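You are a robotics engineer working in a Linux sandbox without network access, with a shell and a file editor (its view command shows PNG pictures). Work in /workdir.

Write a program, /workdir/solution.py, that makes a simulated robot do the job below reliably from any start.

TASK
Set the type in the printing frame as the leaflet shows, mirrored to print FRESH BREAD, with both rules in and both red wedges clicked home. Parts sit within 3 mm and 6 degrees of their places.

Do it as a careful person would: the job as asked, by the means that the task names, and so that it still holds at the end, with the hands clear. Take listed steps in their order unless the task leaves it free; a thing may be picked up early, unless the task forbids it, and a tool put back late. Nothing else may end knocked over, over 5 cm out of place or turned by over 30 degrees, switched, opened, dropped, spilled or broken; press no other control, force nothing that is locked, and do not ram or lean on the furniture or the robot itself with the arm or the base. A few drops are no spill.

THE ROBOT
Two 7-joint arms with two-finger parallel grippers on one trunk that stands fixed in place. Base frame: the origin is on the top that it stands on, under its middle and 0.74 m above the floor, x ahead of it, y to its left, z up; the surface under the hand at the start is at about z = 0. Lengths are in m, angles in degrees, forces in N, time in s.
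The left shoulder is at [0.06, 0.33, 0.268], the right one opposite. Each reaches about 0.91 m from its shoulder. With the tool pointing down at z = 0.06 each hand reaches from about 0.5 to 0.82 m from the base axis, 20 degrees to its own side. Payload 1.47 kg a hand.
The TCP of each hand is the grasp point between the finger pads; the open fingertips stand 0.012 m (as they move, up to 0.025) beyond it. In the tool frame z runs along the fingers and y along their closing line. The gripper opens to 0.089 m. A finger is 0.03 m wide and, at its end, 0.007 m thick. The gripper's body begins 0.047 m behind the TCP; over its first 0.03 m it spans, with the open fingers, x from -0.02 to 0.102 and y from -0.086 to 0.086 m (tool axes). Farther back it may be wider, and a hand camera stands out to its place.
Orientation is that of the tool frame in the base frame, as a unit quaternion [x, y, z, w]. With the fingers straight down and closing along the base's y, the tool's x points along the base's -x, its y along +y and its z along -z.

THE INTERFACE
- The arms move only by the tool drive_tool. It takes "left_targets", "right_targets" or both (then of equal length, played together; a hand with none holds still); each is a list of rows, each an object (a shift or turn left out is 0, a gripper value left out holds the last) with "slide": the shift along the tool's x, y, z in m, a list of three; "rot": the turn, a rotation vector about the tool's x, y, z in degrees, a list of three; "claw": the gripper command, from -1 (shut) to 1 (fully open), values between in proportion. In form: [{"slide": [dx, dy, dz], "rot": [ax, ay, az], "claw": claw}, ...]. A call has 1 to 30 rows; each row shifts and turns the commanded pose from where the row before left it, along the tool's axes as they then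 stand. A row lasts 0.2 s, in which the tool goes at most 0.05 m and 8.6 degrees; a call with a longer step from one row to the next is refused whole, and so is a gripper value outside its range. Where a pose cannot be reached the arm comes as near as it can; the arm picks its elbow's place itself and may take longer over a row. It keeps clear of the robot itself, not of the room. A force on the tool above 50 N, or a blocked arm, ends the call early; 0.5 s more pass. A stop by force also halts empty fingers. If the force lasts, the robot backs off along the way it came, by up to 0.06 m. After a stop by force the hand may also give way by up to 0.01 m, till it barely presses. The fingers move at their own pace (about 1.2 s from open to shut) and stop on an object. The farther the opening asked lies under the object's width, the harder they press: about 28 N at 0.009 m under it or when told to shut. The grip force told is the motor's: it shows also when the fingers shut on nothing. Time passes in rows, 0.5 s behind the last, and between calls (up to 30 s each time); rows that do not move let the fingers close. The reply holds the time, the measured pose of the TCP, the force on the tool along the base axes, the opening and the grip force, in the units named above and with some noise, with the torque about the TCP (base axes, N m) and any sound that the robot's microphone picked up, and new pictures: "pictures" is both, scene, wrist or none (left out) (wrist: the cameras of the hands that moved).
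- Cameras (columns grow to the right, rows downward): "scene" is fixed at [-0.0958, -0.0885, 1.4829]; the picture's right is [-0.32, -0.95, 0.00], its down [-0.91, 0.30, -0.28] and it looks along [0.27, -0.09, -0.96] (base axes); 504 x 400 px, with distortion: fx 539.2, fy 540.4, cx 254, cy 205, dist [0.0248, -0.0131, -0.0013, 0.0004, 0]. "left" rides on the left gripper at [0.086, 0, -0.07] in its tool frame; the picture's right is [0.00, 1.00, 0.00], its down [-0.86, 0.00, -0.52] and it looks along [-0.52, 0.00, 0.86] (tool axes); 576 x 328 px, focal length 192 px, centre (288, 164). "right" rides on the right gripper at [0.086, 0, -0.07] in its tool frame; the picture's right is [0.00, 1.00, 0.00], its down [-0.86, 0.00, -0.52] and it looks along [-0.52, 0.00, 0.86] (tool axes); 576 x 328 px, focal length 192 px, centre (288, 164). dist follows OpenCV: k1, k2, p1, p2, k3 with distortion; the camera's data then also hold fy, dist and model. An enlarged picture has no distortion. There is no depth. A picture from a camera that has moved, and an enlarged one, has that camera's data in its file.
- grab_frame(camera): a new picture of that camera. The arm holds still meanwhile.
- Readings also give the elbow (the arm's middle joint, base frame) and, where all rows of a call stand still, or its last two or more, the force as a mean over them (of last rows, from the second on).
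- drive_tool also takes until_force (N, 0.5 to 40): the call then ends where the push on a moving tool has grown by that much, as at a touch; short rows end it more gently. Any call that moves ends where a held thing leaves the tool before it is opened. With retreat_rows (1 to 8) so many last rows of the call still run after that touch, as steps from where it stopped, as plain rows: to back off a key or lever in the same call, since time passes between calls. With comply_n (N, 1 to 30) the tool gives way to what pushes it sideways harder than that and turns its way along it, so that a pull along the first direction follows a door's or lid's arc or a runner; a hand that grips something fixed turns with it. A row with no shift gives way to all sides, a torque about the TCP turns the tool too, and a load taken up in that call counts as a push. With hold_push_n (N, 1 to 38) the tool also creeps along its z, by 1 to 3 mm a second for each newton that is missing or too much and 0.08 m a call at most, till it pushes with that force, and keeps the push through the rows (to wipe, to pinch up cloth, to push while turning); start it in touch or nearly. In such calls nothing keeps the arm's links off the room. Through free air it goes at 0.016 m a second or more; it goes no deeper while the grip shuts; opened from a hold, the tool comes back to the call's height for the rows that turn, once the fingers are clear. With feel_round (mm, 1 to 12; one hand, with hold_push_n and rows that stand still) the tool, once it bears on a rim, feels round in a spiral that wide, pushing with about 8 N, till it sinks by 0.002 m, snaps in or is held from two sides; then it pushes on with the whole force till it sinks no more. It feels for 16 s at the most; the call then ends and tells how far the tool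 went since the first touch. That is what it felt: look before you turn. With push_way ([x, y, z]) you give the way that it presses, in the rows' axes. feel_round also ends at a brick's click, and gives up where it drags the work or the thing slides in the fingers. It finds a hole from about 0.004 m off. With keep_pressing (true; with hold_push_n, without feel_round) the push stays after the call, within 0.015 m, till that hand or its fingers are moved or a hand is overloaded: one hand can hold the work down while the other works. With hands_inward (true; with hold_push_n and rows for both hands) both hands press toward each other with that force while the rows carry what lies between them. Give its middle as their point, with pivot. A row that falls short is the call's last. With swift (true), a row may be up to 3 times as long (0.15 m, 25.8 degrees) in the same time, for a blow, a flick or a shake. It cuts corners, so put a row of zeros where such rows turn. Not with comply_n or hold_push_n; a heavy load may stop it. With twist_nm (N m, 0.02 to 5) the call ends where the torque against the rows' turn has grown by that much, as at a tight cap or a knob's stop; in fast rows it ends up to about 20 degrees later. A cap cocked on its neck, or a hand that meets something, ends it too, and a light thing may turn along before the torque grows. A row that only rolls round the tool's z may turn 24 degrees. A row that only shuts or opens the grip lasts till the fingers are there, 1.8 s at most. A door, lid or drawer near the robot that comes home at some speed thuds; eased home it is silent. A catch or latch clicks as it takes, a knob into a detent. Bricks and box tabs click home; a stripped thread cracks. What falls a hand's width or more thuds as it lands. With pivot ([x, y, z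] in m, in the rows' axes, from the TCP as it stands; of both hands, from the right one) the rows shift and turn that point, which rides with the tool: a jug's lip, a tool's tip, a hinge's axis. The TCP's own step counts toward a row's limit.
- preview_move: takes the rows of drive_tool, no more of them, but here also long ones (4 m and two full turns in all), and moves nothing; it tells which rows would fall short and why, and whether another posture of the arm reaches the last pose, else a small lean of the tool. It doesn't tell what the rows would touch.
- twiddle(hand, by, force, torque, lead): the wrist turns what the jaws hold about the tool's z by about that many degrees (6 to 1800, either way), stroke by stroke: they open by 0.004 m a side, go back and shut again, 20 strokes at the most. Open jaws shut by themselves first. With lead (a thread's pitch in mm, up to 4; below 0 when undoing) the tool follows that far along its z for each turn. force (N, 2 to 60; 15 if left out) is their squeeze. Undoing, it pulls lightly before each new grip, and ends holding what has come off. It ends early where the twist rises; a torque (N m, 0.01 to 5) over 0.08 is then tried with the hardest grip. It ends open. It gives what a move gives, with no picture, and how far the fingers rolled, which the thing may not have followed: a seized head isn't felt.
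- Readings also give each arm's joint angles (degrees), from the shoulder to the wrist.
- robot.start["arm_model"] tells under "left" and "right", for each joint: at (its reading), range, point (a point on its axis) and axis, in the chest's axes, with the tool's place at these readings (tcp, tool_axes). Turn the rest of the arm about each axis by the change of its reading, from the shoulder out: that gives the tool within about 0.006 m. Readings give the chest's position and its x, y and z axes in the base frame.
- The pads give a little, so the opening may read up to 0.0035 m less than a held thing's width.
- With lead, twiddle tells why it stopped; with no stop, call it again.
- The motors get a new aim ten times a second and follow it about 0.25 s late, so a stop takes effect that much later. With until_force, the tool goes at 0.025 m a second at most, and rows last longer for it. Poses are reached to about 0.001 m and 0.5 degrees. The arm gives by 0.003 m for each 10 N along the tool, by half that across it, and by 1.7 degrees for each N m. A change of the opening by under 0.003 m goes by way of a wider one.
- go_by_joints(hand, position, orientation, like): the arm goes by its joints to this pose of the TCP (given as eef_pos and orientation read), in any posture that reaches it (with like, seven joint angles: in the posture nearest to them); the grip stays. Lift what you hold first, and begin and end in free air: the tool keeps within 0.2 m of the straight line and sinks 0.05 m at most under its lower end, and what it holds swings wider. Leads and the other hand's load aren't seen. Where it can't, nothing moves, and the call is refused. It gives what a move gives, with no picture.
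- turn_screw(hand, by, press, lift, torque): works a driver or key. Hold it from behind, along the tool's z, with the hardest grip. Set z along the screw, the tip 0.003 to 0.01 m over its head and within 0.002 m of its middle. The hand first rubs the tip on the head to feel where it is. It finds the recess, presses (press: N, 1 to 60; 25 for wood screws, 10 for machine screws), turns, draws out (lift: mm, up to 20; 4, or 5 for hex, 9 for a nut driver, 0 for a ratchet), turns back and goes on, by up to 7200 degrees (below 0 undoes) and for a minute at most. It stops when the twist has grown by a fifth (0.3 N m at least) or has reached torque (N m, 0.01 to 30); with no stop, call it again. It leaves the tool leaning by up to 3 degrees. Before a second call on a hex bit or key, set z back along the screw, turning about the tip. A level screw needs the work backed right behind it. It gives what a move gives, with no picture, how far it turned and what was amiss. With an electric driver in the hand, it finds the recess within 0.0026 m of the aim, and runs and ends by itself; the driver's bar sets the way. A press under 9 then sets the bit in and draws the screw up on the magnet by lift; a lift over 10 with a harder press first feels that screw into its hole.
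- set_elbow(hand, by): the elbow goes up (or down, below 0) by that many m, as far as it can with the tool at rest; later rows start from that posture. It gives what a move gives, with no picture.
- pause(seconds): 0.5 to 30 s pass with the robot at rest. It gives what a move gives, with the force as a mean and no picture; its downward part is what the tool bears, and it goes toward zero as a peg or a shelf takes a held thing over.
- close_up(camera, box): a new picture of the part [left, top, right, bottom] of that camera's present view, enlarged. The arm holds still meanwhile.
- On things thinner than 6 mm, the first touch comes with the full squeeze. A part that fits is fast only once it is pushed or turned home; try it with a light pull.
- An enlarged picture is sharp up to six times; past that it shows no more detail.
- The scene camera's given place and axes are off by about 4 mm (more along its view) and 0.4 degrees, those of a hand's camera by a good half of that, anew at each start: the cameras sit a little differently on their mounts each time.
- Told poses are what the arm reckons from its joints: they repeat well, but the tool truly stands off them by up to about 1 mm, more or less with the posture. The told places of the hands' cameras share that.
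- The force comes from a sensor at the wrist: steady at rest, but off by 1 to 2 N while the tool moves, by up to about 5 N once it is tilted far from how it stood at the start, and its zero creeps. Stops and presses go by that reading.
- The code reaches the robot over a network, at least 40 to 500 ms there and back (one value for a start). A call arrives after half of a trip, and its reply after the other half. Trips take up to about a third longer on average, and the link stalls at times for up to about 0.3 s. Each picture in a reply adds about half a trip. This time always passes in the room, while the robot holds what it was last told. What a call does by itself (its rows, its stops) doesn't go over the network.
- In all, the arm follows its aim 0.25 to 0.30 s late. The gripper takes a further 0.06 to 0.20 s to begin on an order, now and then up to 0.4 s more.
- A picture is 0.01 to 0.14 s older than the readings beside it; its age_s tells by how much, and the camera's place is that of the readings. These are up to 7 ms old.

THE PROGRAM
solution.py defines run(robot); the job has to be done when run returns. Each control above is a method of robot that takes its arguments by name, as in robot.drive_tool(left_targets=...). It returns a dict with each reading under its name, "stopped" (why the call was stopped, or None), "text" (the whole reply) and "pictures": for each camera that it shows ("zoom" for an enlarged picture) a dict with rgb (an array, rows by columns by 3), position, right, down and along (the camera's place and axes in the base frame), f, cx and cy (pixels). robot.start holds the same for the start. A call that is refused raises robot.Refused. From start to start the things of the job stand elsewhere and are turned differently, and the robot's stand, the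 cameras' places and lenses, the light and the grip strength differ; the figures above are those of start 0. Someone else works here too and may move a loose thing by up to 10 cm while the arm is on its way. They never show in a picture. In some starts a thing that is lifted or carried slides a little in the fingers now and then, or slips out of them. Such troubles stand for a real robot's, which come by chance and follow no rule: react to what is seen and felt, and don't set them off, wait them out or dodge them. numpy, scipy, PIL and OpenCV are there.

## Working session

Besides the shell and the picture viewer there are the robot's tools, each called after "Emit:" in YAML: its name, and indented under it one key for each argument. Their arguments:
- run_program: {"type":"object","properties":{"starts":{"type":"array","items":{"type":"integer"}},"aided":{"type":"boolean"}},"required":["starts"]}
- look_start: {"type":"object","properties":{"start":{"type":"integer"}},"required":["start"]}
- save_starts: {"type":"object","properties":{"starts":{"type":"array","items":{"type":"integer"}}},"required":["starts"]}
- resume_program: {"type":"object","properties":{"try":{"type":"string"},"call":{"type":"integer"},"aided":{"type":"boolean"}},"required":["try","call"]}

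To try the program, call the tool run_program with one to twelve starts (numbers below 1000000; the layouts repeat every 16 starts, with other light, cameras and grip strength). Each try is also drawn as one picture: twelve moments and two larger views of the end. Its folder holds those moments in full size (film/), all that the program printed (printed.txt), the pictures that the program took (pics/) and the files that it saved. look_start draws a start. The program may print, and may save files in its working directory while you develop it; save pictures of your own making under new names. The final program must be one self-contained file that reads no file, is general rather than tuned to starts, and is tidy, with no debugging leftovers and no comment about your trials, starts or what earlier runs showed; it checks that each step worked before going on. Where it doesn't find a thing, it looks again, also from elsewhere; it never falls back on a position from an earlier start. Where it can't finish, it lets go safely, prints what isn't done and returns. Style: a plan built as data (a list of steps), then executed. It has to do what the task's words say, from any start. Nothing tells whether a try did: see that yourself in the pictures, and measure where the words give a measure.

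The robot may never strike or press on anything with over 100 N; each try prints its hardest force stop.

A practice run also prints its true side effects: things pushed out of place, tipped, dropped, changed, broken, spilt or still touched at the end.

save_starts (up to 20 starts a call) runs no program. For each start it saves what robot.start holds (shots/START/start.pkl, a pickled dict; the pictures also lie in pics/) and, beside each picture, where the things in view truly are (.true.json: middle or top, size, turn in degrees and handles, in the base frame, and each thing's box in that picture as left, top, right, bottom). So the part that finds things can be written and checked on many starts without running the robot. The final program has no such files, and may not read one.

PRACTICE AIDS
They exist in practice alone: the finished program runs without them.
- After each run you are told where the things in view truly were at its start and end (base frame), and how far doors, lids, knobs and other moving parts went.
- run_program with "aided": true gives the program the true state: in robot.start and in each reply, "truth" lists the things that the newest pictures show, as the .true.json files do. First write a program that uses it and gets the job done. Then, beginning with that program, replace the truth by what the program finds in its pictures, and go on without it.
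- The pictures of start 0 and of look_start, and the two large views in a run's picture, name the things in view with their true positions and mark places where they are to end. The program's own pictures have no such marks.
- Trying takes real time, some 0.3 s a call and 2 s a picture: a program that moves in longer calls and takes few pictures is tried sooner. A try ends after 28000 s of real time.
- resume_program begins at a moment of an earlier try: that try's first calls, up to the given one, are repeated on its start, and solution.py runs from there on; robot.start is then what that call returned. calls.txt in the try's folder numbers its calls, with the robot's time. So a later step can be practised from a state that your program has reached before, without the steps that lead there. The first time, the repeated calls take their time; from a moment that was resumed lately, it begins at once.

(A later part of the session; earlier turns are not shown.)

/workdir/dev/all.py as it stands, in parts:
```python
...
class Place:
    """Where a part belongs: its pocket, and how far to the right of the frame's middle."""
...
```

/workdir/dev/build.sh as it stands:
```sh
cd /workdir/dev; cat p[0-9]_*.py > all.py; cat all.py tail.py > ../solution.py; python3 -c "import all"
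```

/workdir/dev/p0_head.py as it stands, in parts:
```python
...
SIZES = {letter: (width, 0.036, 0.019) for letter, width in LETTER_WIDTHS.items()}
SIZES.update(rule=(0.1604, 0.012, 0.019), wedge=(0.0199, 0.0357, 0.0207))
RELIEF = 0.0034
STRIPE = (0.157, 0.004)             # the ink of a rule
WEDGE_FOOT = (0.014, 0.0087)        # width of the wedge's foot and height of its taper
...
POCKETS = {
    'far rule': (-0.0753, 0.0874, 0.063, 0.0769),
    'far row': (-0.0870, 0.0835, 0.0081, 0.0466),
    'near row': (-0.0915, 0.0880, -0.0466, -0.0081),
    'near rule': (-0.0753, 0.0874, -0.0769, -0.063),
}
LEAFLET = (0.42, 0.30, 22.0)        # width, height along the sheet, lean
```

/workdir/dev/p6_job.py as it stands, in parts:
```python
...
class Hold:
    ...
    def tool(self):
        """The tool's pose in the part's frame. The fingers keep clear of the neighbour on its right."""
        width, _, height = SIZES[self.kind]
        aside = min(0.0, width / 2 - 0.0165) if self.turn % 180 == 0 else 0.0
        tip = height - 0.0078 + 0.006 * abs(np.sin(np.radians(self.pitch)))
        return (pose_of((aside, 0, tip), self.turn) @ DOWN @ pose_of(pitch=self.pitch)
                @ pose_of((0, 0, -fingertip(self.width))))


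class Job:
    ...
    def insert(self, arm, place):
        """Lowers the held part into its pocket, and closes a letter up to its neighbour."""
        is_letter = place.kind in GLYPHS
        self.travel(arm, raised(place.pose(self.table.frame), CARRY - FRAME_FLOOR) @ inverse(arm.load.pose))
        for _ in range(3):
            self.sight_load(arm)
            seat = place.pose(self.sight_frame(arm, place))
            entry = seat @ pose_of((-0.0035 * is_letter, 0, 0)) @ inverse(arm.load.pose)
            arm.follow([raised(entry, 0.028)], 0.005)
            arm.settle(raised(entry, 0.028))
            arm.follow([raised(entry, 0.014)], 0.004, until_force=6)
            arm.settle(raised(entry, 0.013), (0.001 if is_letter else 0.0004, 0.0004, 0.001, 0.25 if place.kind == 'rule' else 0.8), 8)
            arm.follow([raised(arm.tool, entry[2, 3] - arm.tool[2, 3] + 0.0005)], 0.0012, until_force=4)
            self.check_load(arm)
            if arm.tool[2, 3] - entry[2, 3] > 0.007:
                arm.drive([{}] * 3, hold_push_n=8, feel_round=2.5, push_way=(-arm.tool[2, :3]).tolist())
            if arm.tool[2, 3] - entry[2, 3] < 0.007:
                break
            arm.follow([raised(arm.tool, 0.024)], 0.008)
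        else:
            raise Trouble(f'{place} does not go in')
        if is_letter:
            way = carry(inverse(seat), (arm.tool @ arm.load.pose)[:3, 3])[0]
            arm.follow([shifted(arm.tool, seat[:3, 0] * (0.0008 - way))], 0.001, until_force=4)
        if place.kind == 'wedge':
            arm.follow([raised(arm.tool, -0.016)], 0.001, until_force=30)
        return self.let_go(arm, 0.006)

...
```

```bash
cd /workdir/dev && cat p7_plan.py tail.py d.py; head -c 1500 p1_glyphs.py
```

```text
# ---------------------------------------------------------------- the plan


@dataclass(frozen=True)
class Step:
    name: str
    action: Callable
    arguments: tuple = ()


def places_in_order():
    """The leaflet's order: each row from the right, so that it prints mirrored; the wedges; the rules."""
    letters, wedges, rules = [], [], []
    for side, word in (('far', 'FRESH'), ('near', 'BREAD')):
        left, edge = POCKETS[side + ' row'][:2]
        for kind in word:
            edge -= SIZES[kind][0]
            letters.append(Place(kind, side + ' row', edge + SIZES[kind][0] / 2))
        wedges.append(Place('wedge', side + ' row', (left + edge) / 2))
        rules.append(Place('rule', side + ' rule', float(np.mean(POCKETS[side + ' rule'][:2]))))
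    return letters + wedges + rules


def make_plan(job):
    places = places_in_order()
    return [
        Step('raise the hands', job.clear_hands),
        Step('find the frame', job.find_frame),
        *(Step(f'calibrate the {arm.side} camera', job.calibrate, (arm,)) for arm in job.arms),
        Step('find the parts', job.find_parts, ([place.kind for place in places],)),
        *(Step(f'set {place}', job.set_part, (place,)) for place in places),
        Step('take the hands away', job.clear_hands),
    ]


def run(robot):
    job = Job(robot)
    plan = make_plan(job)
    for number, step in enumerate(plan):
        try:
            step.action(*step.arguments)
        except (Trouble, robot.Refused) as error:
            print(f'Cannot {step.name}: {error.args[0]}.')
            print('Not done: ' + '; '.join(step.name for step in plan[number:]) + '.')
            return
    print('FRESH BREAD is set and locked.')


# ================================================================ development logging
import pickle, sys, time, traceback
np.set_printoptions(precision=2, suppress=True, linewidth=220, legacy='1.25')
_LOG = {'fits': [], 'job': None}
_out = open('log.txt', 'w')
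def _p(*a):
    print(*a, file=_out); _out.flush()
_print = print
def print(*a, **k):
    _print(*a, **k)
    if 'file' not in k: _print('##', *a, file=_out)
def _fmt(x):
    if isinstance(x, np.ndarray) and x.shape == (4, 4): return '<%.4f %.4f %.4f y%.1f t%.1f>' % (*x[:3, 3], yaw_of(x), tilt_of(x))
    if isinstance(x, Arm): return x.side
    if isinstance(x, Part): return 'Part(%s %s)' % (x.kind, _fmt(x.pose))
    if isinstance(x, (tuple, list)): return '(' + ', '.join(map(_fmt, x[:6])) + ')'
    if callable(x): return 'fn'
    if isinstance(x, float): return '%.4f' % x
    return str(x)
def _trace(cls, name, enter=False):
    f = getattr(cls, name)
    def g(self, *a, **k):
        if enter: _p('>', name, _fmt(a), 't=%.0f cpu=%.0f' % (max(x.reply['clock'] for x in _LOG['job'].arms), time.process_time()))
        r = f(self, *a, **k)
        if not enter or r is not None: _p('  <', name, '' if enter else _fmt(a), '->', _fmt(r))
        return r
    setattr(cls, name, g)
for _n in ('pick', 'insert', 'put_down', 'search', 'set_part', 'calibrate', 'unload'): _trace(Job, _n, True)
for _n in ('identify', 'misfit'): _trace(Job, _n)
_init = Job.__init__
def _init2(self, robot):
    _init(self, robot); _LOG['job'] = self
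Job.__init__ = _init2
_cal = calibrate
def calibrate(s, f):
    m, p = _cal(s, f); d = offset_of(m)
    _p('   mount', len(s), d[:3] * 1000, np.degrees(d[3:]), 'frame', _fmt(p), 'res', [tuple(np.round(offset_of(inverse(p) @ t @ m @ x)[:3] * 1000, 1)) for t, x in s], 'leaflet', _fmt(_LOG['job'].table.leaflet))
    return m, p
_fit = fit
def fit(view, kind, guess, freedom, *a, **k):
    pose, sup = _fit(view, kind, guess, freedom, *a, **k)
    who = sys._getframe(1).f_code.co_name
    if who.startswith(('sight', 'misfit')):
        d = offset_of(inverse(guess) @ pose); _p('    fit', who, kind, 'pic', view.number, d[:3] * 1000, np.degrees(d[3:]), 'sup %.2f' % sup)
        _LOG['fits'].append((who, kind, view.number, guess, pose, sup))
    return pose, sup
_enl = Arm.enlarge
_PICS = []
def _enl2(self, *a, **k):
    v = _enl(self, *a, **k); v.number = len(_PICS)
    _PICS.append(dict(jpg=cv2.imencode('.png', v.rgb.astype(np.uint8))[1], told=v.told, mount=self.mount, f=v.f, centre=v.centre, screens=v.screens, tool=self.tool.copy(), opening=self.opening, who=[sys._getframe(i).f_code.co_name for i in (1, 2)]))
    return v
Arm.enlarge = _enl2
_drive = Arm.drive
def _drive2(self, rows, **o):
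    r = _drive(self, rows, **o)
    extra = [l for l in self.reply['text'].split('\n') if not l.startswith(('clock', 'left_', 'right_', 'chest', 'stopped in row'))and l.strip() and 'joints allow' not in l]
    if o or not r or extra:
        _p('    drive', len(rows), {k: v for k, v in o.items() if k != 'push_way'}, _fmt(self.tool), 'F', self.reply[self.side + '_contact_force'], 'w', self.opening, (self.reply['stopped'] or '')[:110], extra or '')
    return r
Arm.drive = _drive2
_settle = Arm.settle
def _settle2(self, tool, *a):
    t = self.reply['clock']; _settle(self, tool, *a); d = offset_of(inverse(tool) @ self.tool)
    if a: _p('    settle', d[:3] * 1000, np.degrees(d[3:]), '%.1fs' % (self.reply['clock'] - t))
Arm.settle = _settle2
_reaches = Arm.reaches
def _reaches2(self, poses):
    r = _reaches(self, poses)
    if not r: _p('    unreachable', self.side, self.stance(), '->', self.stance(poses[-1]))
    return r
Arm.reaches = _reaches2
_run = run
def run(robot):
    try:
        _run(robot)
    except Exception:
        _p(traceback.format_exc()); raise
    finally:
        t = _LOG['job'].table
        pickle.dump(dict(pics=_PICS, fits=_LOG['fits'], frame=t.frame, leaflet=t.leaflet, loose=[(p.kind, p.pose) for p in t.loose], set=[(k.kind, k.pocket, k.x, p.pose) for k, p in t.set.items()]), open('dump.pkl', 'wb'))
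from all import *
import pickle,glob,v
np.set_printoptions(precision=2, suppress=True, linewidth=220, legacy='1.25')
def dump(run): return pickle.load(open(f'/workdir/runs/{run}/dump.pkl','rb'))
def view_of(p):
    t=p['told']; w=View(dict(rgb=cv2.imdecode(p['jpg'],-1),position=t[:3,3],right=t[:3,0],down=t[:3,1],along=t[:3,2],f=p['f'],cx=p['centre'][0]+.5,cy=p['centre'][1]+.5),p['mount'],p['screens']); return w
def overlay(view,kind,pose,k=2,others=()):
    im=cv2.resize(view.rgb.astype(np.uint8),None,fx=k,fy=k,interpolation=cv2.INTER_CUBIC)
    if pose is not None:
        e=visible_edges(view,kind,pose,others)
        for q in (view.project(carry(pose,e.points))+.5)*k-.5: cv2.circle(im,tuple(np.round(q*16).astype(int)),20,(0,255,0),-1,cv2.LINE_AA,4)
    return im
def show(run,nums,path='/tmp/a.png',cols=2,scale=0.6):
    D=dump(run); ims=[]
    for n in nums:
        f=[x for x in D['fits'] if x[2]==n]; w=view_of(D['pics'][n])
        ims.append(overlay(w,f[-1][1],f[-1][4]) if f else overlay(w,None,None))
    v.montage(ims,cols,path,scale,nums)
if __name__=='__main__':
    import sys; show(sys.argv[1],list(map(int,sys.argv[2].split(','))),cols=int(sys.argv[3]) if len(sys.argv)>3 else 2,scale=float(sys.argv[4]) if len(sys.argv)>4 else 0.6)

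# Mirrored letter faces as seen from above, in 0.1 mm. Each loop has the ink on its left.
GLYPHS = {
    'F': '-108,146 -108,99 47,99 47,8 -103,8 -103,-39 47,-39 47,-146 108,-146 108,146',
    'R': '-135,-146 -66,-146 2,-35 74,-35 74,-146 135,-146 135,146 -36,145 -67,138 -99,118 '
         '-109,104 -119,79 -120,52 -116,30 -107,12 -94,-4 -77,-16 -56,-23 | -55,75 -45,88 -28,96 '
         '-5,99 74,99 74,12 -13,13 -38,19 -49,27 -57,42 -59,57',
    'E': '119,-146 119,146 -111,146 -111,99 58,99 58,25 -98,25 -98,-22 58,-22 58,-99 -119,-99 '
         '-119,-146',
    'S': '-100,-119 -76,-134 -55,-141 -16,-146 24,-145 47,-142 76,-132 91,-122 110,-103 124,-68 '
         '66,-59 60,-74 48,-89 29,-98 4,-102 -18,-101 -42,-97 -57,-87 -65,-73 -63,-50 -48,-35 '
         '-25,-26 59,-5 81,6 97,22 108,46 110,76 103,101 94,115 82,126 46,141 23,145 -16,146 '
         '-67,137 -82,130 -100,114 -108,101 -116,75 -59,67 -52,83 -41,95 -24,102 -2,104 22,102 '
         '39,96 49,85 53,70 48,54 33,41 -70,13 -91,4 -108,-11 -121,-36 -123,-71 -116,-97',
    'H': '-125,-146 -64,-146 -64,-21 64,-21 64,-146 125,-146 125,146 64,146 64,30 -64,30 -64,146 '
         '-125,146',
    'B': '-107,-119 -74,-138 -42,-145 130,-146 130,146 -29,145 -70,136 -98,117 -106,105 -111,90 '
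         '-113,67 -110,50 -102,35 -91,23 -76,14 -57,8 -81,2 -101,-7 -116,-19 -125,-36 -130,-56 '
         '-128,-82 -122,-98 | -48,49 -51,65 -49,78 -44,88 -32,96 -7,101 69,101 69,28 -19,30 '
         '-36,35 | -65,-40 -54,-27 -35,-20 69,-17
```

```bash
cd /workdir/dev && python3 - <<'E'
import re
def sub(f,a,b):
    s=open(f).read(); assert s.count(a)==1,(f,a,s.count(a)); open(f,'w').write(s.replace(a,b))
sub('p0_head.py',"rule=(0.1604, 0.012, 0.019)","rule=(0.161, 0.012, 0.019)")
sub('p0_head.py',"STRIPE = (0.157, 0.004) ","STRIPE = (0.158, 0.004) ")
sub('p6_job.py',"tip = height - 0.0078 +","tip = height - 0.007 +")
sub('p7_plan.py',"""        left, edge = POCKETS[side + ' row'][:2]
        for kind in word:
            edge -= SIZES[kind][0]
            letters.append(Place(kind, side + ' row', edge + SIZES[kind][0] / 2))
""","""        left, right = POCKETS[side + ' row'][:2]
        edge = right - END_GAP + LETTER_GAP
        for kind in word:
            edge -= LETTER_GAP + SIZES[kind][0]
            letters.append(Place(kind, side + ' row', edge + SIZES[kind][0] / 2))
""")
sub('p0_head.py',"LEAFLET = (0.42","END_GAP, LETTER_GAP = 0.001, 0.0004   # the play at a row's right end and between its letters\nLEAFLET = (0.42")
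sub('p6_job.py',"seat[:3, 0] * (0.0008 - way)","seat[:3, 0] * (0.0003 - way)")
E
sh build.sh
```

```text
(no output)
```

Emit:
run_program:
  starts: [7]

```text
start 7: the program ran to its end; ended at 707 s after 693 calls; force stops 0; side effects: none; picture: runs/012_start7/film.png
truly, at the start (base frame, m): letter f block middle [0.42, -0.403, 0.016], turned -3.0 degrees; letter r block middle [0.324, -0.301, 0.016], turned -66.0 degrees; letter e block middle [0.123, -0.235, 0.012], turned -64.0 degrees; letter s block middle [0.448, 0.142, 0.012], turned -51.0 degrees; letter h block middle [0.455, -0.09, 0.012], turned 9.0 degrees; letter b block middle [0.262, -0.309, 0.016], turned 15.0 degrees; letter r block middle [0.111, -0.054, 0.012], turned -63.0 degrees; letter e block middle [0.405, 0.413, 0.016], turned 47.0 degrees; letter a block middle [0.166, 0.317, 0.012], turned 157.0 degrees; letter d block middle [0.077, 0.176, 0.012], turned 167.0 degrees; line rule middle [0.226, 0.159, 0.012], turned 3.0 degrees; line rule middle [0.323, -0.166, 0.012], turned -174.0 degrees; locking wedge middle [0.431, -0.492, 0.011], turned -24.0 degrees; locking wedge middle [0.489, -0.007, 0.011], turned 154.0 degrees; leaflet middle [0.663, -0.019, 0.133], turned -91.0 degrees; type tray middle [0.362, -0.318, 0.006], turned -90.0 degrees
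truly, at the end (base frame, m): letter f block middle [0.337, -0.069, 0.02], turned -90.0 degrees; letter r block middle [0.338, -0.04, 0.02], turned -90.0 degrees; letter e block middle [0.283, -0.01, 0.02], turned -90.0 degrees; letter s block middle [0.337, 0.02, 0.02], turned -89.0 degrees; letter h block middle [0.337, 0.05, 0.02], turned -89.0 degrees; letter b block middle [0.283, -0.071, 0.02], turned -90.0 degrees; letter r block middle [0.283, -0.04, 0.02], turned -90.0 degrees; letter e block middle [0.338, -0.009, 0.02], turned -90.0 degrees; letter a block middle [0.283, 0.022, 0.02], turned -90.0 degrees; letter d block middle [0.282, 0.054, 0.02], turned -90.0 degrees; line rule middle [0.24, -0.006, 0.02], turned -90.0 degrees; line rule middle [0.38, -0.006, 0.02], turned -90.0 degrees; locking wedge middle [0.337, 0.076, 0.019], turned 90.0 degrees; locking wedge middle [0.283, 0.081, 0.019], turned 90.0 degrees; letter o block middle [0.289, 0.433, 0.016], turned -85.0 degrees; type tray middle [0.373, 0.368, 0.006], turned -85.0 degrees
the R in the near row: it sits badly
the A in the near row: the right hand finds no clear way
FRESH BREAD is set and locked.
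```

View /workdir/runs/012_start7/film.png

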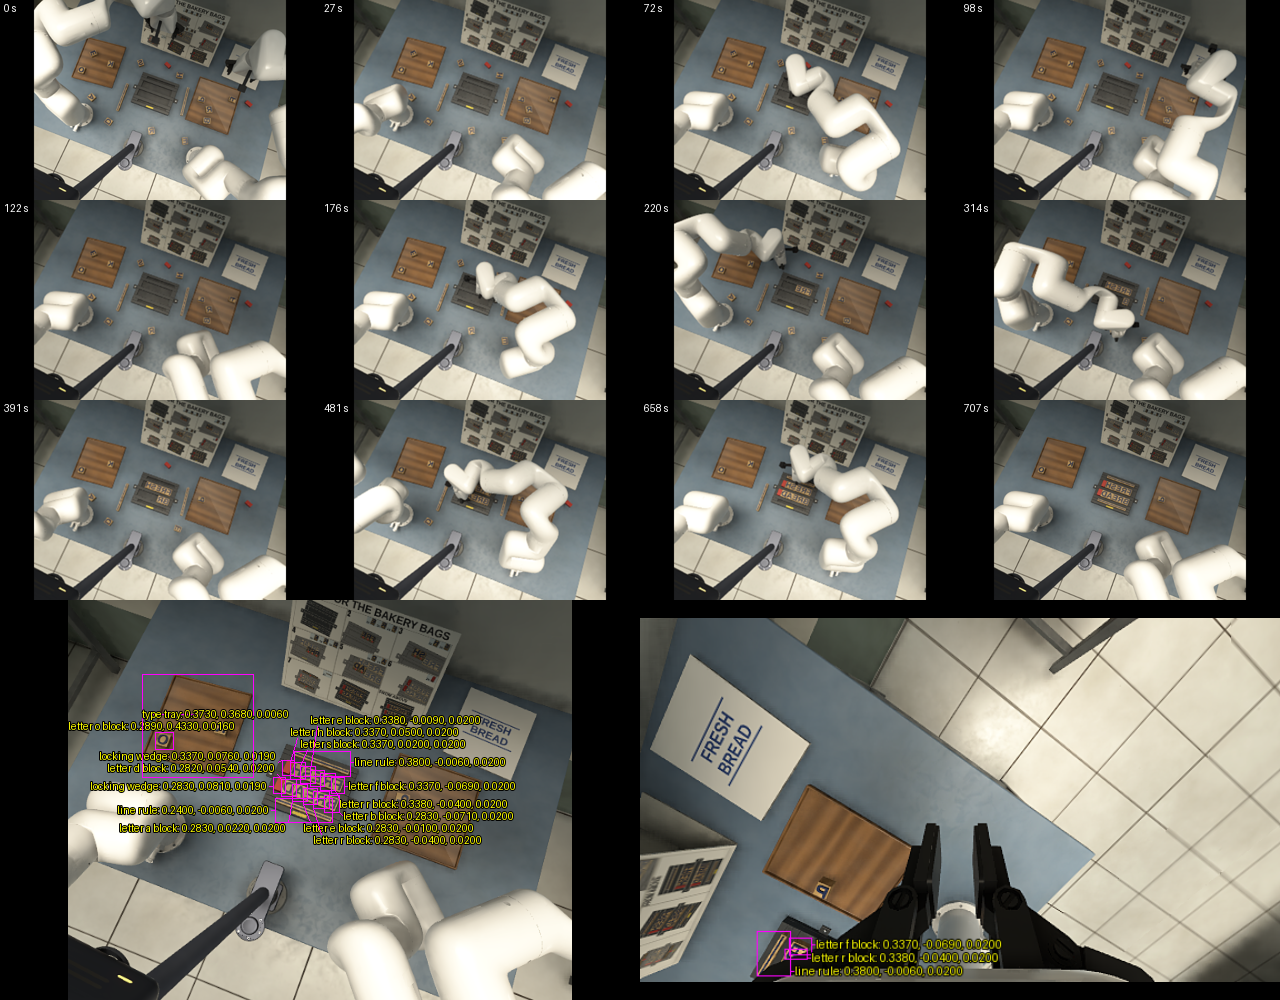

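```bash
cd /workdir/runs/012_start7 && ls && grep -v identify log.txt | cut -c1-230 | head -150
```

```text
calls.txt
dump.pkl
film
film.png
log.txt
pics
printed.txt
solution.py
> calibrate (left) t=32 cpu=7
   mount 4 [-2.29 -0.86 -3.52] [ 0.07 -0.09 -0.02] frame <0.3083 0.0002 0.0000 y-90.1 t0.0> res [(0.2, -0.1, -0.1), (-0.5, -0.0, -0.0), (0.3, 0.2, 0.0), (-0.1, -0.0, 0.1)] leaflet <0.5660 -0.0252 0.0000 y-91.6 t0.0>
> calibrate (right) t=60 cpu=8
   mount 4 [ 1.7  -0.91 -0.79] [ 0.02 -0.   -0.04] frame <0.3100 0.0002 0.0000 y-90.1 t0.0> res [(-0.4, 0.1, -0.0), (0.3, 0.1, -0.0), (-0.1, -0.1, -0.1), (0.2, -0.1, 0.1)] leaflet <0.5660 -0.0252 0.0000 y-91.6 t0.0>
> search (fn) t=82 cpu=9
> set_part (the F in the far row) t=117 cpu=15
> search (fn, None) t=117 cpu=15
> pick (right, Part(F <0.4208 -0.4097 0.0000 y-3.0 t0.6>), Hold(kind='F', turn=180, pitch=0), <0.4208 -0.4097 0.0000 y-3.0 t0.0>) t=122 cpu=15
    drive 6 {'until_force': 6} <0.4176 -0.4034 0.0404 y177.5 t179.5> F [-0.3, 0.3, 0.2] w 0.0472  
> insert (right, the F in the far row) t=135 cpu=15
    fit sight_load F pic 82 [-0.74 -0.55  0.47] [-0.42  0.1  -0.17] sup 0.83
    fit sight_frame frame pic 83 [-0.16 -0.07  0.03] [-0.13 -0.06  0.03] sup 0.67
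    drive 4 {'until_force': 6} <0.3374 -0.0629 0.0576 y90.3 t179.7> F [-0.3, 0.6, 0.2] w 0.036  
    settle [ 0.12  0.15 -0.64] [-0.21  0.09 -0.21] 0.0s
    drive 11 {'until_force': 4} <0.3374 -0.0627 0.0445 y90.3 t179.7> F [-0.4, 0.5, 0.3] w 0.036 stopped in row 11 (right hand): the force on the tool changed by as much as was asked; the commanded pose now  
    drive 4 {'until_force': 4} <0.3379 -0.0660 0.0444 y90.3 t179.8> F [-1.2, 2.9, 0.1] w 0.036  
  < insert  -> Part(F <0.3375 -0.0686 0.0085 y-89.8 t0.3>)
    fit sight_frame frame pic 84 [-0.26  0.33 -0.05] [-0.09 -0.04 -0.  ] sup 0.63
    fit misfit F pic 85 [ 0.38 -0.05 -0.01] [ 0.01 -0.64 -0.15] sup 1.00
  < misfit (right, the F in the far row, <0.3375 -0.0686 0.0085 y-89.8 t0.3>) -> (<0.3374 -0.0689 0.0085 y-90.0 t0.6>, None)
> set_part (the R in the far row) t=149 cpu=15
> search (fn, None) t=149 cpu=15
> pick (right, Part(R <0.3192 -0.2981 -0.0036 y-66.9 t9.8>), Hold(kind='R', turn=0, pitch=0), <0.3192 -0.2981 -0.0036 y-66.9 t9.8>) t=149 cpu=15
    drive 7 {'until_force': 6} <0.3245 -0.3014 0.0407 y-65.9 t179.9> F [-0.3, 0.4, 0.3] w 0.0468  
> insert (right, the R in the far row) t=164 cpu=15
    fit sight_load R pic 87 [-0.36 -0.87  0.4 ] [-0.19  0.18  0.16] sup 0.98
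    fit sight_frame frame pic 88 [-0.13 -0.03  0.06] [-0.19  0.03  0.  ] sup 0.84
    drive 4 {'until_force': 6} <0.3380 -0.0357 0.0583 y-90.0 t179.8> F [-0.4, 0.5, 0.1] w 0.036  
    settle [-0.03  0.38  0.15] [-0.   -0.01 -0.25] 0.8s
    drive 11 {'until_force': 4} <0.3380 -0.0354 0.0539 y-90.0 t179.8> F [-0.6, 0.2, 0.5] w 0.036 stopped in row 5 (right hand): the force on the tool changed by as much as was asked; the commanded pose now l 
    drive 3 {'hold_push_n': 8, 'feel_round': 2.5} <0.3377 -0.0359 0.0448 y-90.5 t179.7> F [-0.5, 0.3, 0.8] w 0.036 stopped in row 3 (right hand): it sank and bears again, or is held from two sides; the commanded pose is now t ['th
    drive 4 {'until_force': 4} <0.3378 -0.0397 0.0444 y-90.5 t179.6> F [-0.3, 0.7, 0.7] w 0.036  
  < insert  -> Part(R <0.3371 -0.0399 0.0084 y-90.3 t0.4>)
    fit sight_frame frame pic 89 [0.   0.18 0.02] [-0.13 -0.02  0.01] sup 0.87
    fit misfit R pic 90 [-0.71  0.31  0.13] [-0.32  0.25 -0.15] sup 1.00
  < misfit (right, the R in the far row, <0.3371 -0.0399 0.0084 y-90.3 t0.4>) -> (<0.3374 -0.0392 0.0085 y-90.5 t0.6>, None)
> set_part (the E in the far row) t=180 cpu=16
> search (fn, None) t=180 cpu=16
> pick (left, Part(E <0.4049 0.4178 0.0008 y46.3 t0.6>), Hold(kind='E', turn=180, pitch=0), <0.4049 0.4178 0.0008 y46.3 t0.0>) t=186 cpu=16
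    drive 6 {'until_force': 6} <0.4014 0.4115 0.0409 y-133.8 t179.9> F [-0.2, -0.3, 0.1] w 0.0472  
> insert (left, the E in the far row) t=197 cpu=16
    fit sight_load E pic 92 [ 0.18 -0.92  0.12] [-0.32 -0.23 -0.24] sup 0.93
    fit sight_frame frame pic 93 [ 0.47 -1.48 -0.19] [-0.28 -0.01 -0.  ] sup 0.87
    drive 4 {'until_force': 6} <0.3368 -0.0035 0.0578 y90.2 t179.9> F [-0.2, -0.5, -0.1] w 0.036  
    settle [-0.36 -0.06 -0.84] [ 0.03  0.15 -0.02] 0.0s
    drive 12 {'until_force': 4} <0.3371 -0.0040 0.0450 y90.2 t179.5> F [-0.2, -0.4, 0.0] w 0.036  
    drive 4 {'until_force': 4} <0.3370 -0.0074 0.0448 y90.2 t179.5> F [-0.5, -0.1, 0.0] w 0.036  
  < insert  -> Part(E <0.3360 -0.0095 0.0085 y-90.1 t0.5>)
    fit sight_frame frame pic 94 [ 0.44 -1.47 -0.19] [-0.24  0.01 -0.03] sup 0.87
    fit misfit E pic 95 [ 0.19 -0.05 -0.14] [ 0.11 -0.65  0.08] sup 0.93
  < misfit (left, the E in the far row, <0.3360 -0.0095 0.0085 y-90.1 t0.5>) -> (<0.3359 -0.0097 0.0084 y-90.0 t0.5>, None)
> set_part (the S in the far row) t=213 cpu=16
> search (fn, None) t=213 cpu=16
> pick (left, Part(S <0.4472 0.1447 -0.0045 y-50.2 t4.9>), Hold(kind='S', turn=180, pitch=0), <0.4472 0.1447 -0.0045 y-50.2 t4.9>) t=213 cpu=16
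    drive 7 {'until_force': 6} <0.4455 0.1421 0.0359 y129.4 t179.4> F [-0.1, -0.3, 0.1] w 0.0468  
> insert (left, the S in the far row) t=223 cpu=16
    fit sight_load S pic 97 [-0.15 -1.05  0.79] [-0.6   0.21 -0.11] sup 0.97
    fit sight_frame frame pic 98 [ 0.41 -1.41  0.04] [-0.31  0.01 -0.02] sup 0.86
    drive 4 {'until_force': 6} <0.3373 0.0245 0.0570 y90.2 t179.7> F [0.0, -0.3, -0.2] w 0.036  
    settle [-0.07 -0.35 -0.8 ] [-0.05 -0.12 -0.16] 1.7s
    drive 12 {'until_force': 4} <0.3369 0.0255 0.0530 y90.2 t179.7> F [-0.2, -0.6, -0.4] w 0.036 stopped in row 5 (left hand): the force on the tool changed by as much as was asked; the commanded pose now li 
    drive 3 {'hold_push_n': 8, 'feel_round': 2.5} <0.3354 0.0269 0.0446 y91.0 t178.7> F [0.8, -0.3, 0.2] w 0.036 stopped in row 3 (left hand): it sank and bears again, or is held from two sides; the commanded pose is now th ['the 
    drive 6 {'until_force': 4} <0.3355 0.0214 0.0445 y90.8 t178.6> F [1.4, 0.2, 0.2] w 0.036  
  < insert  -> Part(S <0.3353 0.0196 0.0089 y-89.3 t0.8>)
    fit sight_frame frame pic 99 [ 0.43 -1.66  0.05] [-0.21  0.02  0.01] sup 0.87
    fit misfit S pic 100 [ 0.18 -0.42 -0.25] [-0.99 -0.17 -0.09] sup 1.00
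  < misfit (left, the S in the far row, <0.3353 0.0196 0.0089 y-89.3 t0.8>) -> (<0.3349 0.0195 0.0086 y-89.4 t0.4>, None)
> set_part (the H in the far row) t=246 cpu=16
> search (fn, None) t=246 cpu=16
> pick (left, Part(H <0.4566 -0.0920 -0.0030 y9.1 t1.2>), Hold(kind='H', turn=180, pitch=0), <0.4566 -0.0920 -0.0030 y9.1 t0.0>) t=246 cpu=17
    drive 6 {'until_force': 6} <0.4516 -0.0916 0.0366 y-170.9 t179.7> F [-0.3, -0.2, -0.1] w 0.0468  
> insert (left, the H in the far row) t=257 cpu=17
    fit sight_load H pic 102 [ 0.62 -1.27 -0.21] [-0.2  -0.19  0.12] sup 0.99
    fit sight_frame frame pic 103 [ 0.43 -1.43 -0.09] [-0.27  0.01 -0.02] sup 0.87
    drive 4 {'until_force': 6} <0.3371 0.0561 0.0582 y89.5 t179.7> F [-0.4, -0.4, -0.5] w 0.036  
    settle [-0.39  0.23 -0.79] [-0.01 -0.03  0.26] 0.0s
    drive 12 {'until_force': 4} <0.3372 0.0556 0.0543 y89.5 t179.7> F [-0.6, -0.4, -0.1] w 0.036 stopped in row 6 (left hand): the force on the tool changed by as much as was asked; the commanded pose now li 
    drive 3 {'hold_push_n': 8, 'feel_round': 2.5} <0.3368 0.0566 0.0451 y90.6 t179.6> F [-0.6, -0.1, 0.5] w 0.036 stopped in row 3 (left hand): it sank and bears again, or is held from two sides; the commanded pose is now th ['the
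    drive 5 {'until_force': 4} <0.3370 0.0521 0.0453 y90.6 t179.6> F [-0.7, -0.4, 0.1] w 0.036  
  < insert  -> Part(H <0.3357 0.0496 0.0087 y-89.2 t0.7>)
    fit sight_frame frame pic 104 [ 0.4  -1.67 -0.13] [-0.21  0.02 -0.01] sup 0.87
    fit misfit H pic 105 [ 0.31  0.05 -0.19] [-0.14  0.   -0.26] sup 0.98
  < misfit (left, the H in the far row, <0.3357 0.0496 0.0087 y-89.2 t0.7>) -> (<0.3358 0.0493 0.0085 y-89.5 t0.7>, None)
> set_part (the B in the near row) t=274 cpu=17
> search (fn, None) t=274 cpu=17
> pick (left, Part(B <0.2612 -0.3122 0.0019 y14.9 t0.2>), Hold(kind='B', turn=180, pitch=0), <0.2612 -0.3122 0.0019 y14.9 t0.0>) t=274 cpu=17
    drive 6 {'until_force': 6} <0.2601 -0.3093 0.0398 y-165.1 t179.5> F [-0.7, -0.3, 0.1] w 0.0468  
> insert (left, the B in the near row) t=285 cpu=17
    fit sight_load B pic 107 [ 0.73 -1.03  0.64] [-0.29 -0.67  0.09] sup 0.97
    fit sight_frame frame pic 108 [-0.22 -1.45  0.03] [ 0.01 -0.01 -0.08] sup 0.65
    drive 4 {'until_force': 6} <0.2822 -0.0663 0.0577 y89.5 t179.1> F [-0.7, -0.4, -0.2] w 0.036  
    settle [ 0.13 -0.4   0.52] [-0.22 -0.23  0.24] 3.4s
    drive 10 {'until_force': 4} <0.2821 -0.0654 0.0446 y89.5 t179.1> F [-0.4, -0.6, -0.2] w 0.036  
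    drive 5 {'until_force': 4} <0.2817 -0.0698 0.0449 y89.5 t178.9> F [-0.5, 0.4, 0.0] w 0.036  
  < insert  -> Part(B <0.2807 -0.0710 0.0091 y-90.4 t0.4>)
    fit sight_frame frame pic 109 [-0.12 -1.51 -0.1 ] [ 0.01 -0.01 -0.11] sup 0.91
    fit misfit B pic 110 [ 0.1   0.08 -0.68] [-0.13 -0.9  -0.07] sup 1.00
  < misfit (left, the B in the near row, <0.2807 -0.0710 0.0091 y-90.4 t0.4>) -> (<0.2808 -0.0711 0.0084 y-90.5 t0.6>, None)
> set_part (the R in the near row) t=304 cpu=17
> search (fn, None) t=304 cpu=17
> pick (left, Part(R <0.1069 -0.0540 -0.0046 y-63.8 t3.3>), Hold(kind='R', turn=180, pitch=-12), <0.1069 -0.0540 -0.0046 y-63.8 t0.0>) t=304 cpu=17
    drive 7 {'until_force': 6} <0.1114 -0.0570 0.0372 y116.7 t167.9> F [-0.7, -0.3, 0.2] w 0.0468  
> insert (left, the R in the near row) t=314 cpu=18
    fit sight_load R pic 112 [ 1.46 -1.2   0.4 ] [-0.12 -0.31  0.03] sup 0.95
    fit sight_frame frame pic 113 [ 0.25 -1.63 -0.12] [ 0.12  0.01 -0.08] sup 0.85
    drive 4 {'until_force': 6} <0.2813 -0.0395 0.0588 y89.5 t167.7> F [-0.6, -0.2, 0.0] w 0.036  
    settle [-0.43  0.58 -0.71] [0.26 0.14 0.28] 6.8s
    drive 12 {'until_force': 4} <0.2816 -0.0397 0.0459 y89.5 t167.8> F [-0.1, -1.3, 2.3] w 0.036  
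    drive 4 {'until_force': 4} <0.2817 -0.0396 0.0459 y89.5 t167.7> F [-0.7, 0.2, 3.2] w 0.036 stopped in row 2 (left hand): the force on the tool changed by as much as was asked; the commanded pose now li 
  < insert  -> Part(R <0.2807 -0.0365 0.0092 y-90.5 t0.1>)
    fit sight_frame frame pic 114 [-0.04 -1.59  0.05] [ 0.16  0.03 -0.09] sup 0.93
    fit misfit R pic 115 [ 0.15  0.7  -0.67] [-0.16 -0.36  0.05] sup 1.00
  < misfit (left, the R in the near row, <0.2807 -0.0365 0.0092 y-90.5 t0.1>) -> (<0.2814 -0.0366 0.0085 y-90.4 t0.4>, sits badly)
## the R in the near row: it sits badly
> unload () t=333 cpu=18
> search (fn, [ 0.28 -0.04]) t=333 cpu=18
> pick (left, Part(R <0.2814 -0.0366 0.0085 y-90.4 t0.4>), Hold(kind='R', turn=180, pitch=0), <0.2814 -0.0366 0.0085 y-90.4 t0.0>) t=333 cpu=18
    drive 6 {'until_force': 6} <0.2815 -0.0357 0.0448 y90.0 t179.8> F [-0.4, -0.5, -0.1] w 0.0468  
> insert (left, the R in the near row) t=342 cpu=18
    fit sight_load R pic 117 [ 0.23 -0.78  0.47] [-0.19 -0.39 -0.04] sup 1.00
    fit sight_frame frame pic 118 [-0.24 -1.37  0.16] [ 0.1   0.02 -0.05] sup 0.69
    drive 4 {'until_force': 6} <0.2821 -0.0350 0.0578 y90.0 t179.4> F [-0.5, -0.4, -0.5] w 0.036  
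    settle [-0.41 -0.37 -0.75] [ 0.03 -0.08 -0.1 ] 0.0s
    drive 12 {'until_force': 4} <0.2826 -0.0349 0.0449 y90.0 t179.4> F [-0.3, -0.8, 0.3] w 0.036  
    drive 5 {'until_force': 4} <0.2815 -0.0394 0.0451 y90.0 t179.4> F [-0.5, -0.2, 0.2] w 0.036  
  < insert  -> Part(R <0.2809 -0.0399 0.0092 y-90.0 t0.2>)
    fit sight_frame frame pic 119 [-0.17 -1.68 -0.04] [ 0.11  0.02 -0.04] sup 0.69
    fit misfit R pic 120 [ 0.19 -0.14 -0.66] [-0.18 -0.72 -0.43] sup 1.00
  < misfit (left, the R in the near row, <0.2809 -0.0399 0.0092 y-90.0 t0.2>) -> (<0.2807 -0.0401 0.0085 y-90.5 t0.6>, None)
> set_part (the E in the near row) t=354 cpu=18
> search (fn, None) t=354 cpu=18
> pick (right, Part(E <0.1202 -0.2378 -0.0030 y-64.4 t0.5>), Hold(kind='E', turn=270, pitch=-24), <0.1202 -0.2378 -0.0030 y-64.4 t0.0>) t=360 cpu=18
    drive 7 {'until_force': 6} <0.1326 -0.2307 0.0377 y-154.4 t156.1> F [-0.2, 1.2, 1.3] w 0.04  
> put_down (right, <0.1700 -0.1800 0.0000 y-0.0 t0.0>) t=374 cpu=19
    drive 11 {'until_force': 4} <0.1705 -0.1697 0.0380 y-90.1 t156.1> F [0.4, 0.5, 1.3] w 0.0284 stopped in row 11 (right hand): the force on the tool changed by as much as was asked; the commanded pose now  
> search (fn, None) t=384 cpu=19
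> pick (left, Part(E <0.1704 -0.1797 0.0010 y-0.1 t0.1>), Hold(kind='E', turn=180, pitch=0), <0.1704 -0.1797 0.0010 y-0.1 t0.0>) t=390 cpu=19
    drive 6 {'until_force': 6} <0.1658 -0.1799 0.0366 y180.0 t179.7> F [-0.4, -0.5, 0.1] w 0.0468  
> insert (left, the E in the near row) t=405 cpu=19
    fit sight_load E pic 123 [ 2.1  -1.    0.46] [-0.25 -0.22  0.  ] sup 0.93
    fit sight_frame frame pic 124 [ 0.65 -1.54  0.26] [ 0.08 -0.01 -0.03] sup 0.99
    drive 4 {'until_force': 6} <0.2825 -0.0022 0.0579 y90.2 t179.5> F [-0.4, -0.6, -0.4] w 0.036  
    settle [0.5  0.24 0.58] [ 0.07 -0.04 -0.28] 2.6s
    drive 10 {'until_force': 4} <0.2816 -0.0026 0.0450 y90.1 t179.5> F [-0.7, -0.5, 0.5] w 0.036 stopped in row 10 (left hand): the force on the tool changed by as much as was asked; the commanded pose now l 
    drive 4 {'until_force': 4} <0.2818 -0.0058 0.0449 y90.2 t179.5> F [-0.4, -0.5, -0.2] w 0.036  
  < insert  -> Part(E <0.2811 -0.0099 0.0089 y-89.8 t0.2>)
    fit sight_frame frame pic 125 [ 0.31 -1.49  0.29] [ 0.09  0.01 -0.01] sup 0.99
    fit misfit E pic 126 [-0.4  -0.13 -0.12] [-0.45 -0.48  0.03] sup 1.00
  < misfit (left, the E in the near row, <0.2811 -0.0099 0.0089 y-89.8 t0.2>) -> (<0.2809 -0.0096 0.0088 y-89.8 t0.5>, None)
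> set_part (the A in the near row) t=423 cpu=19
```

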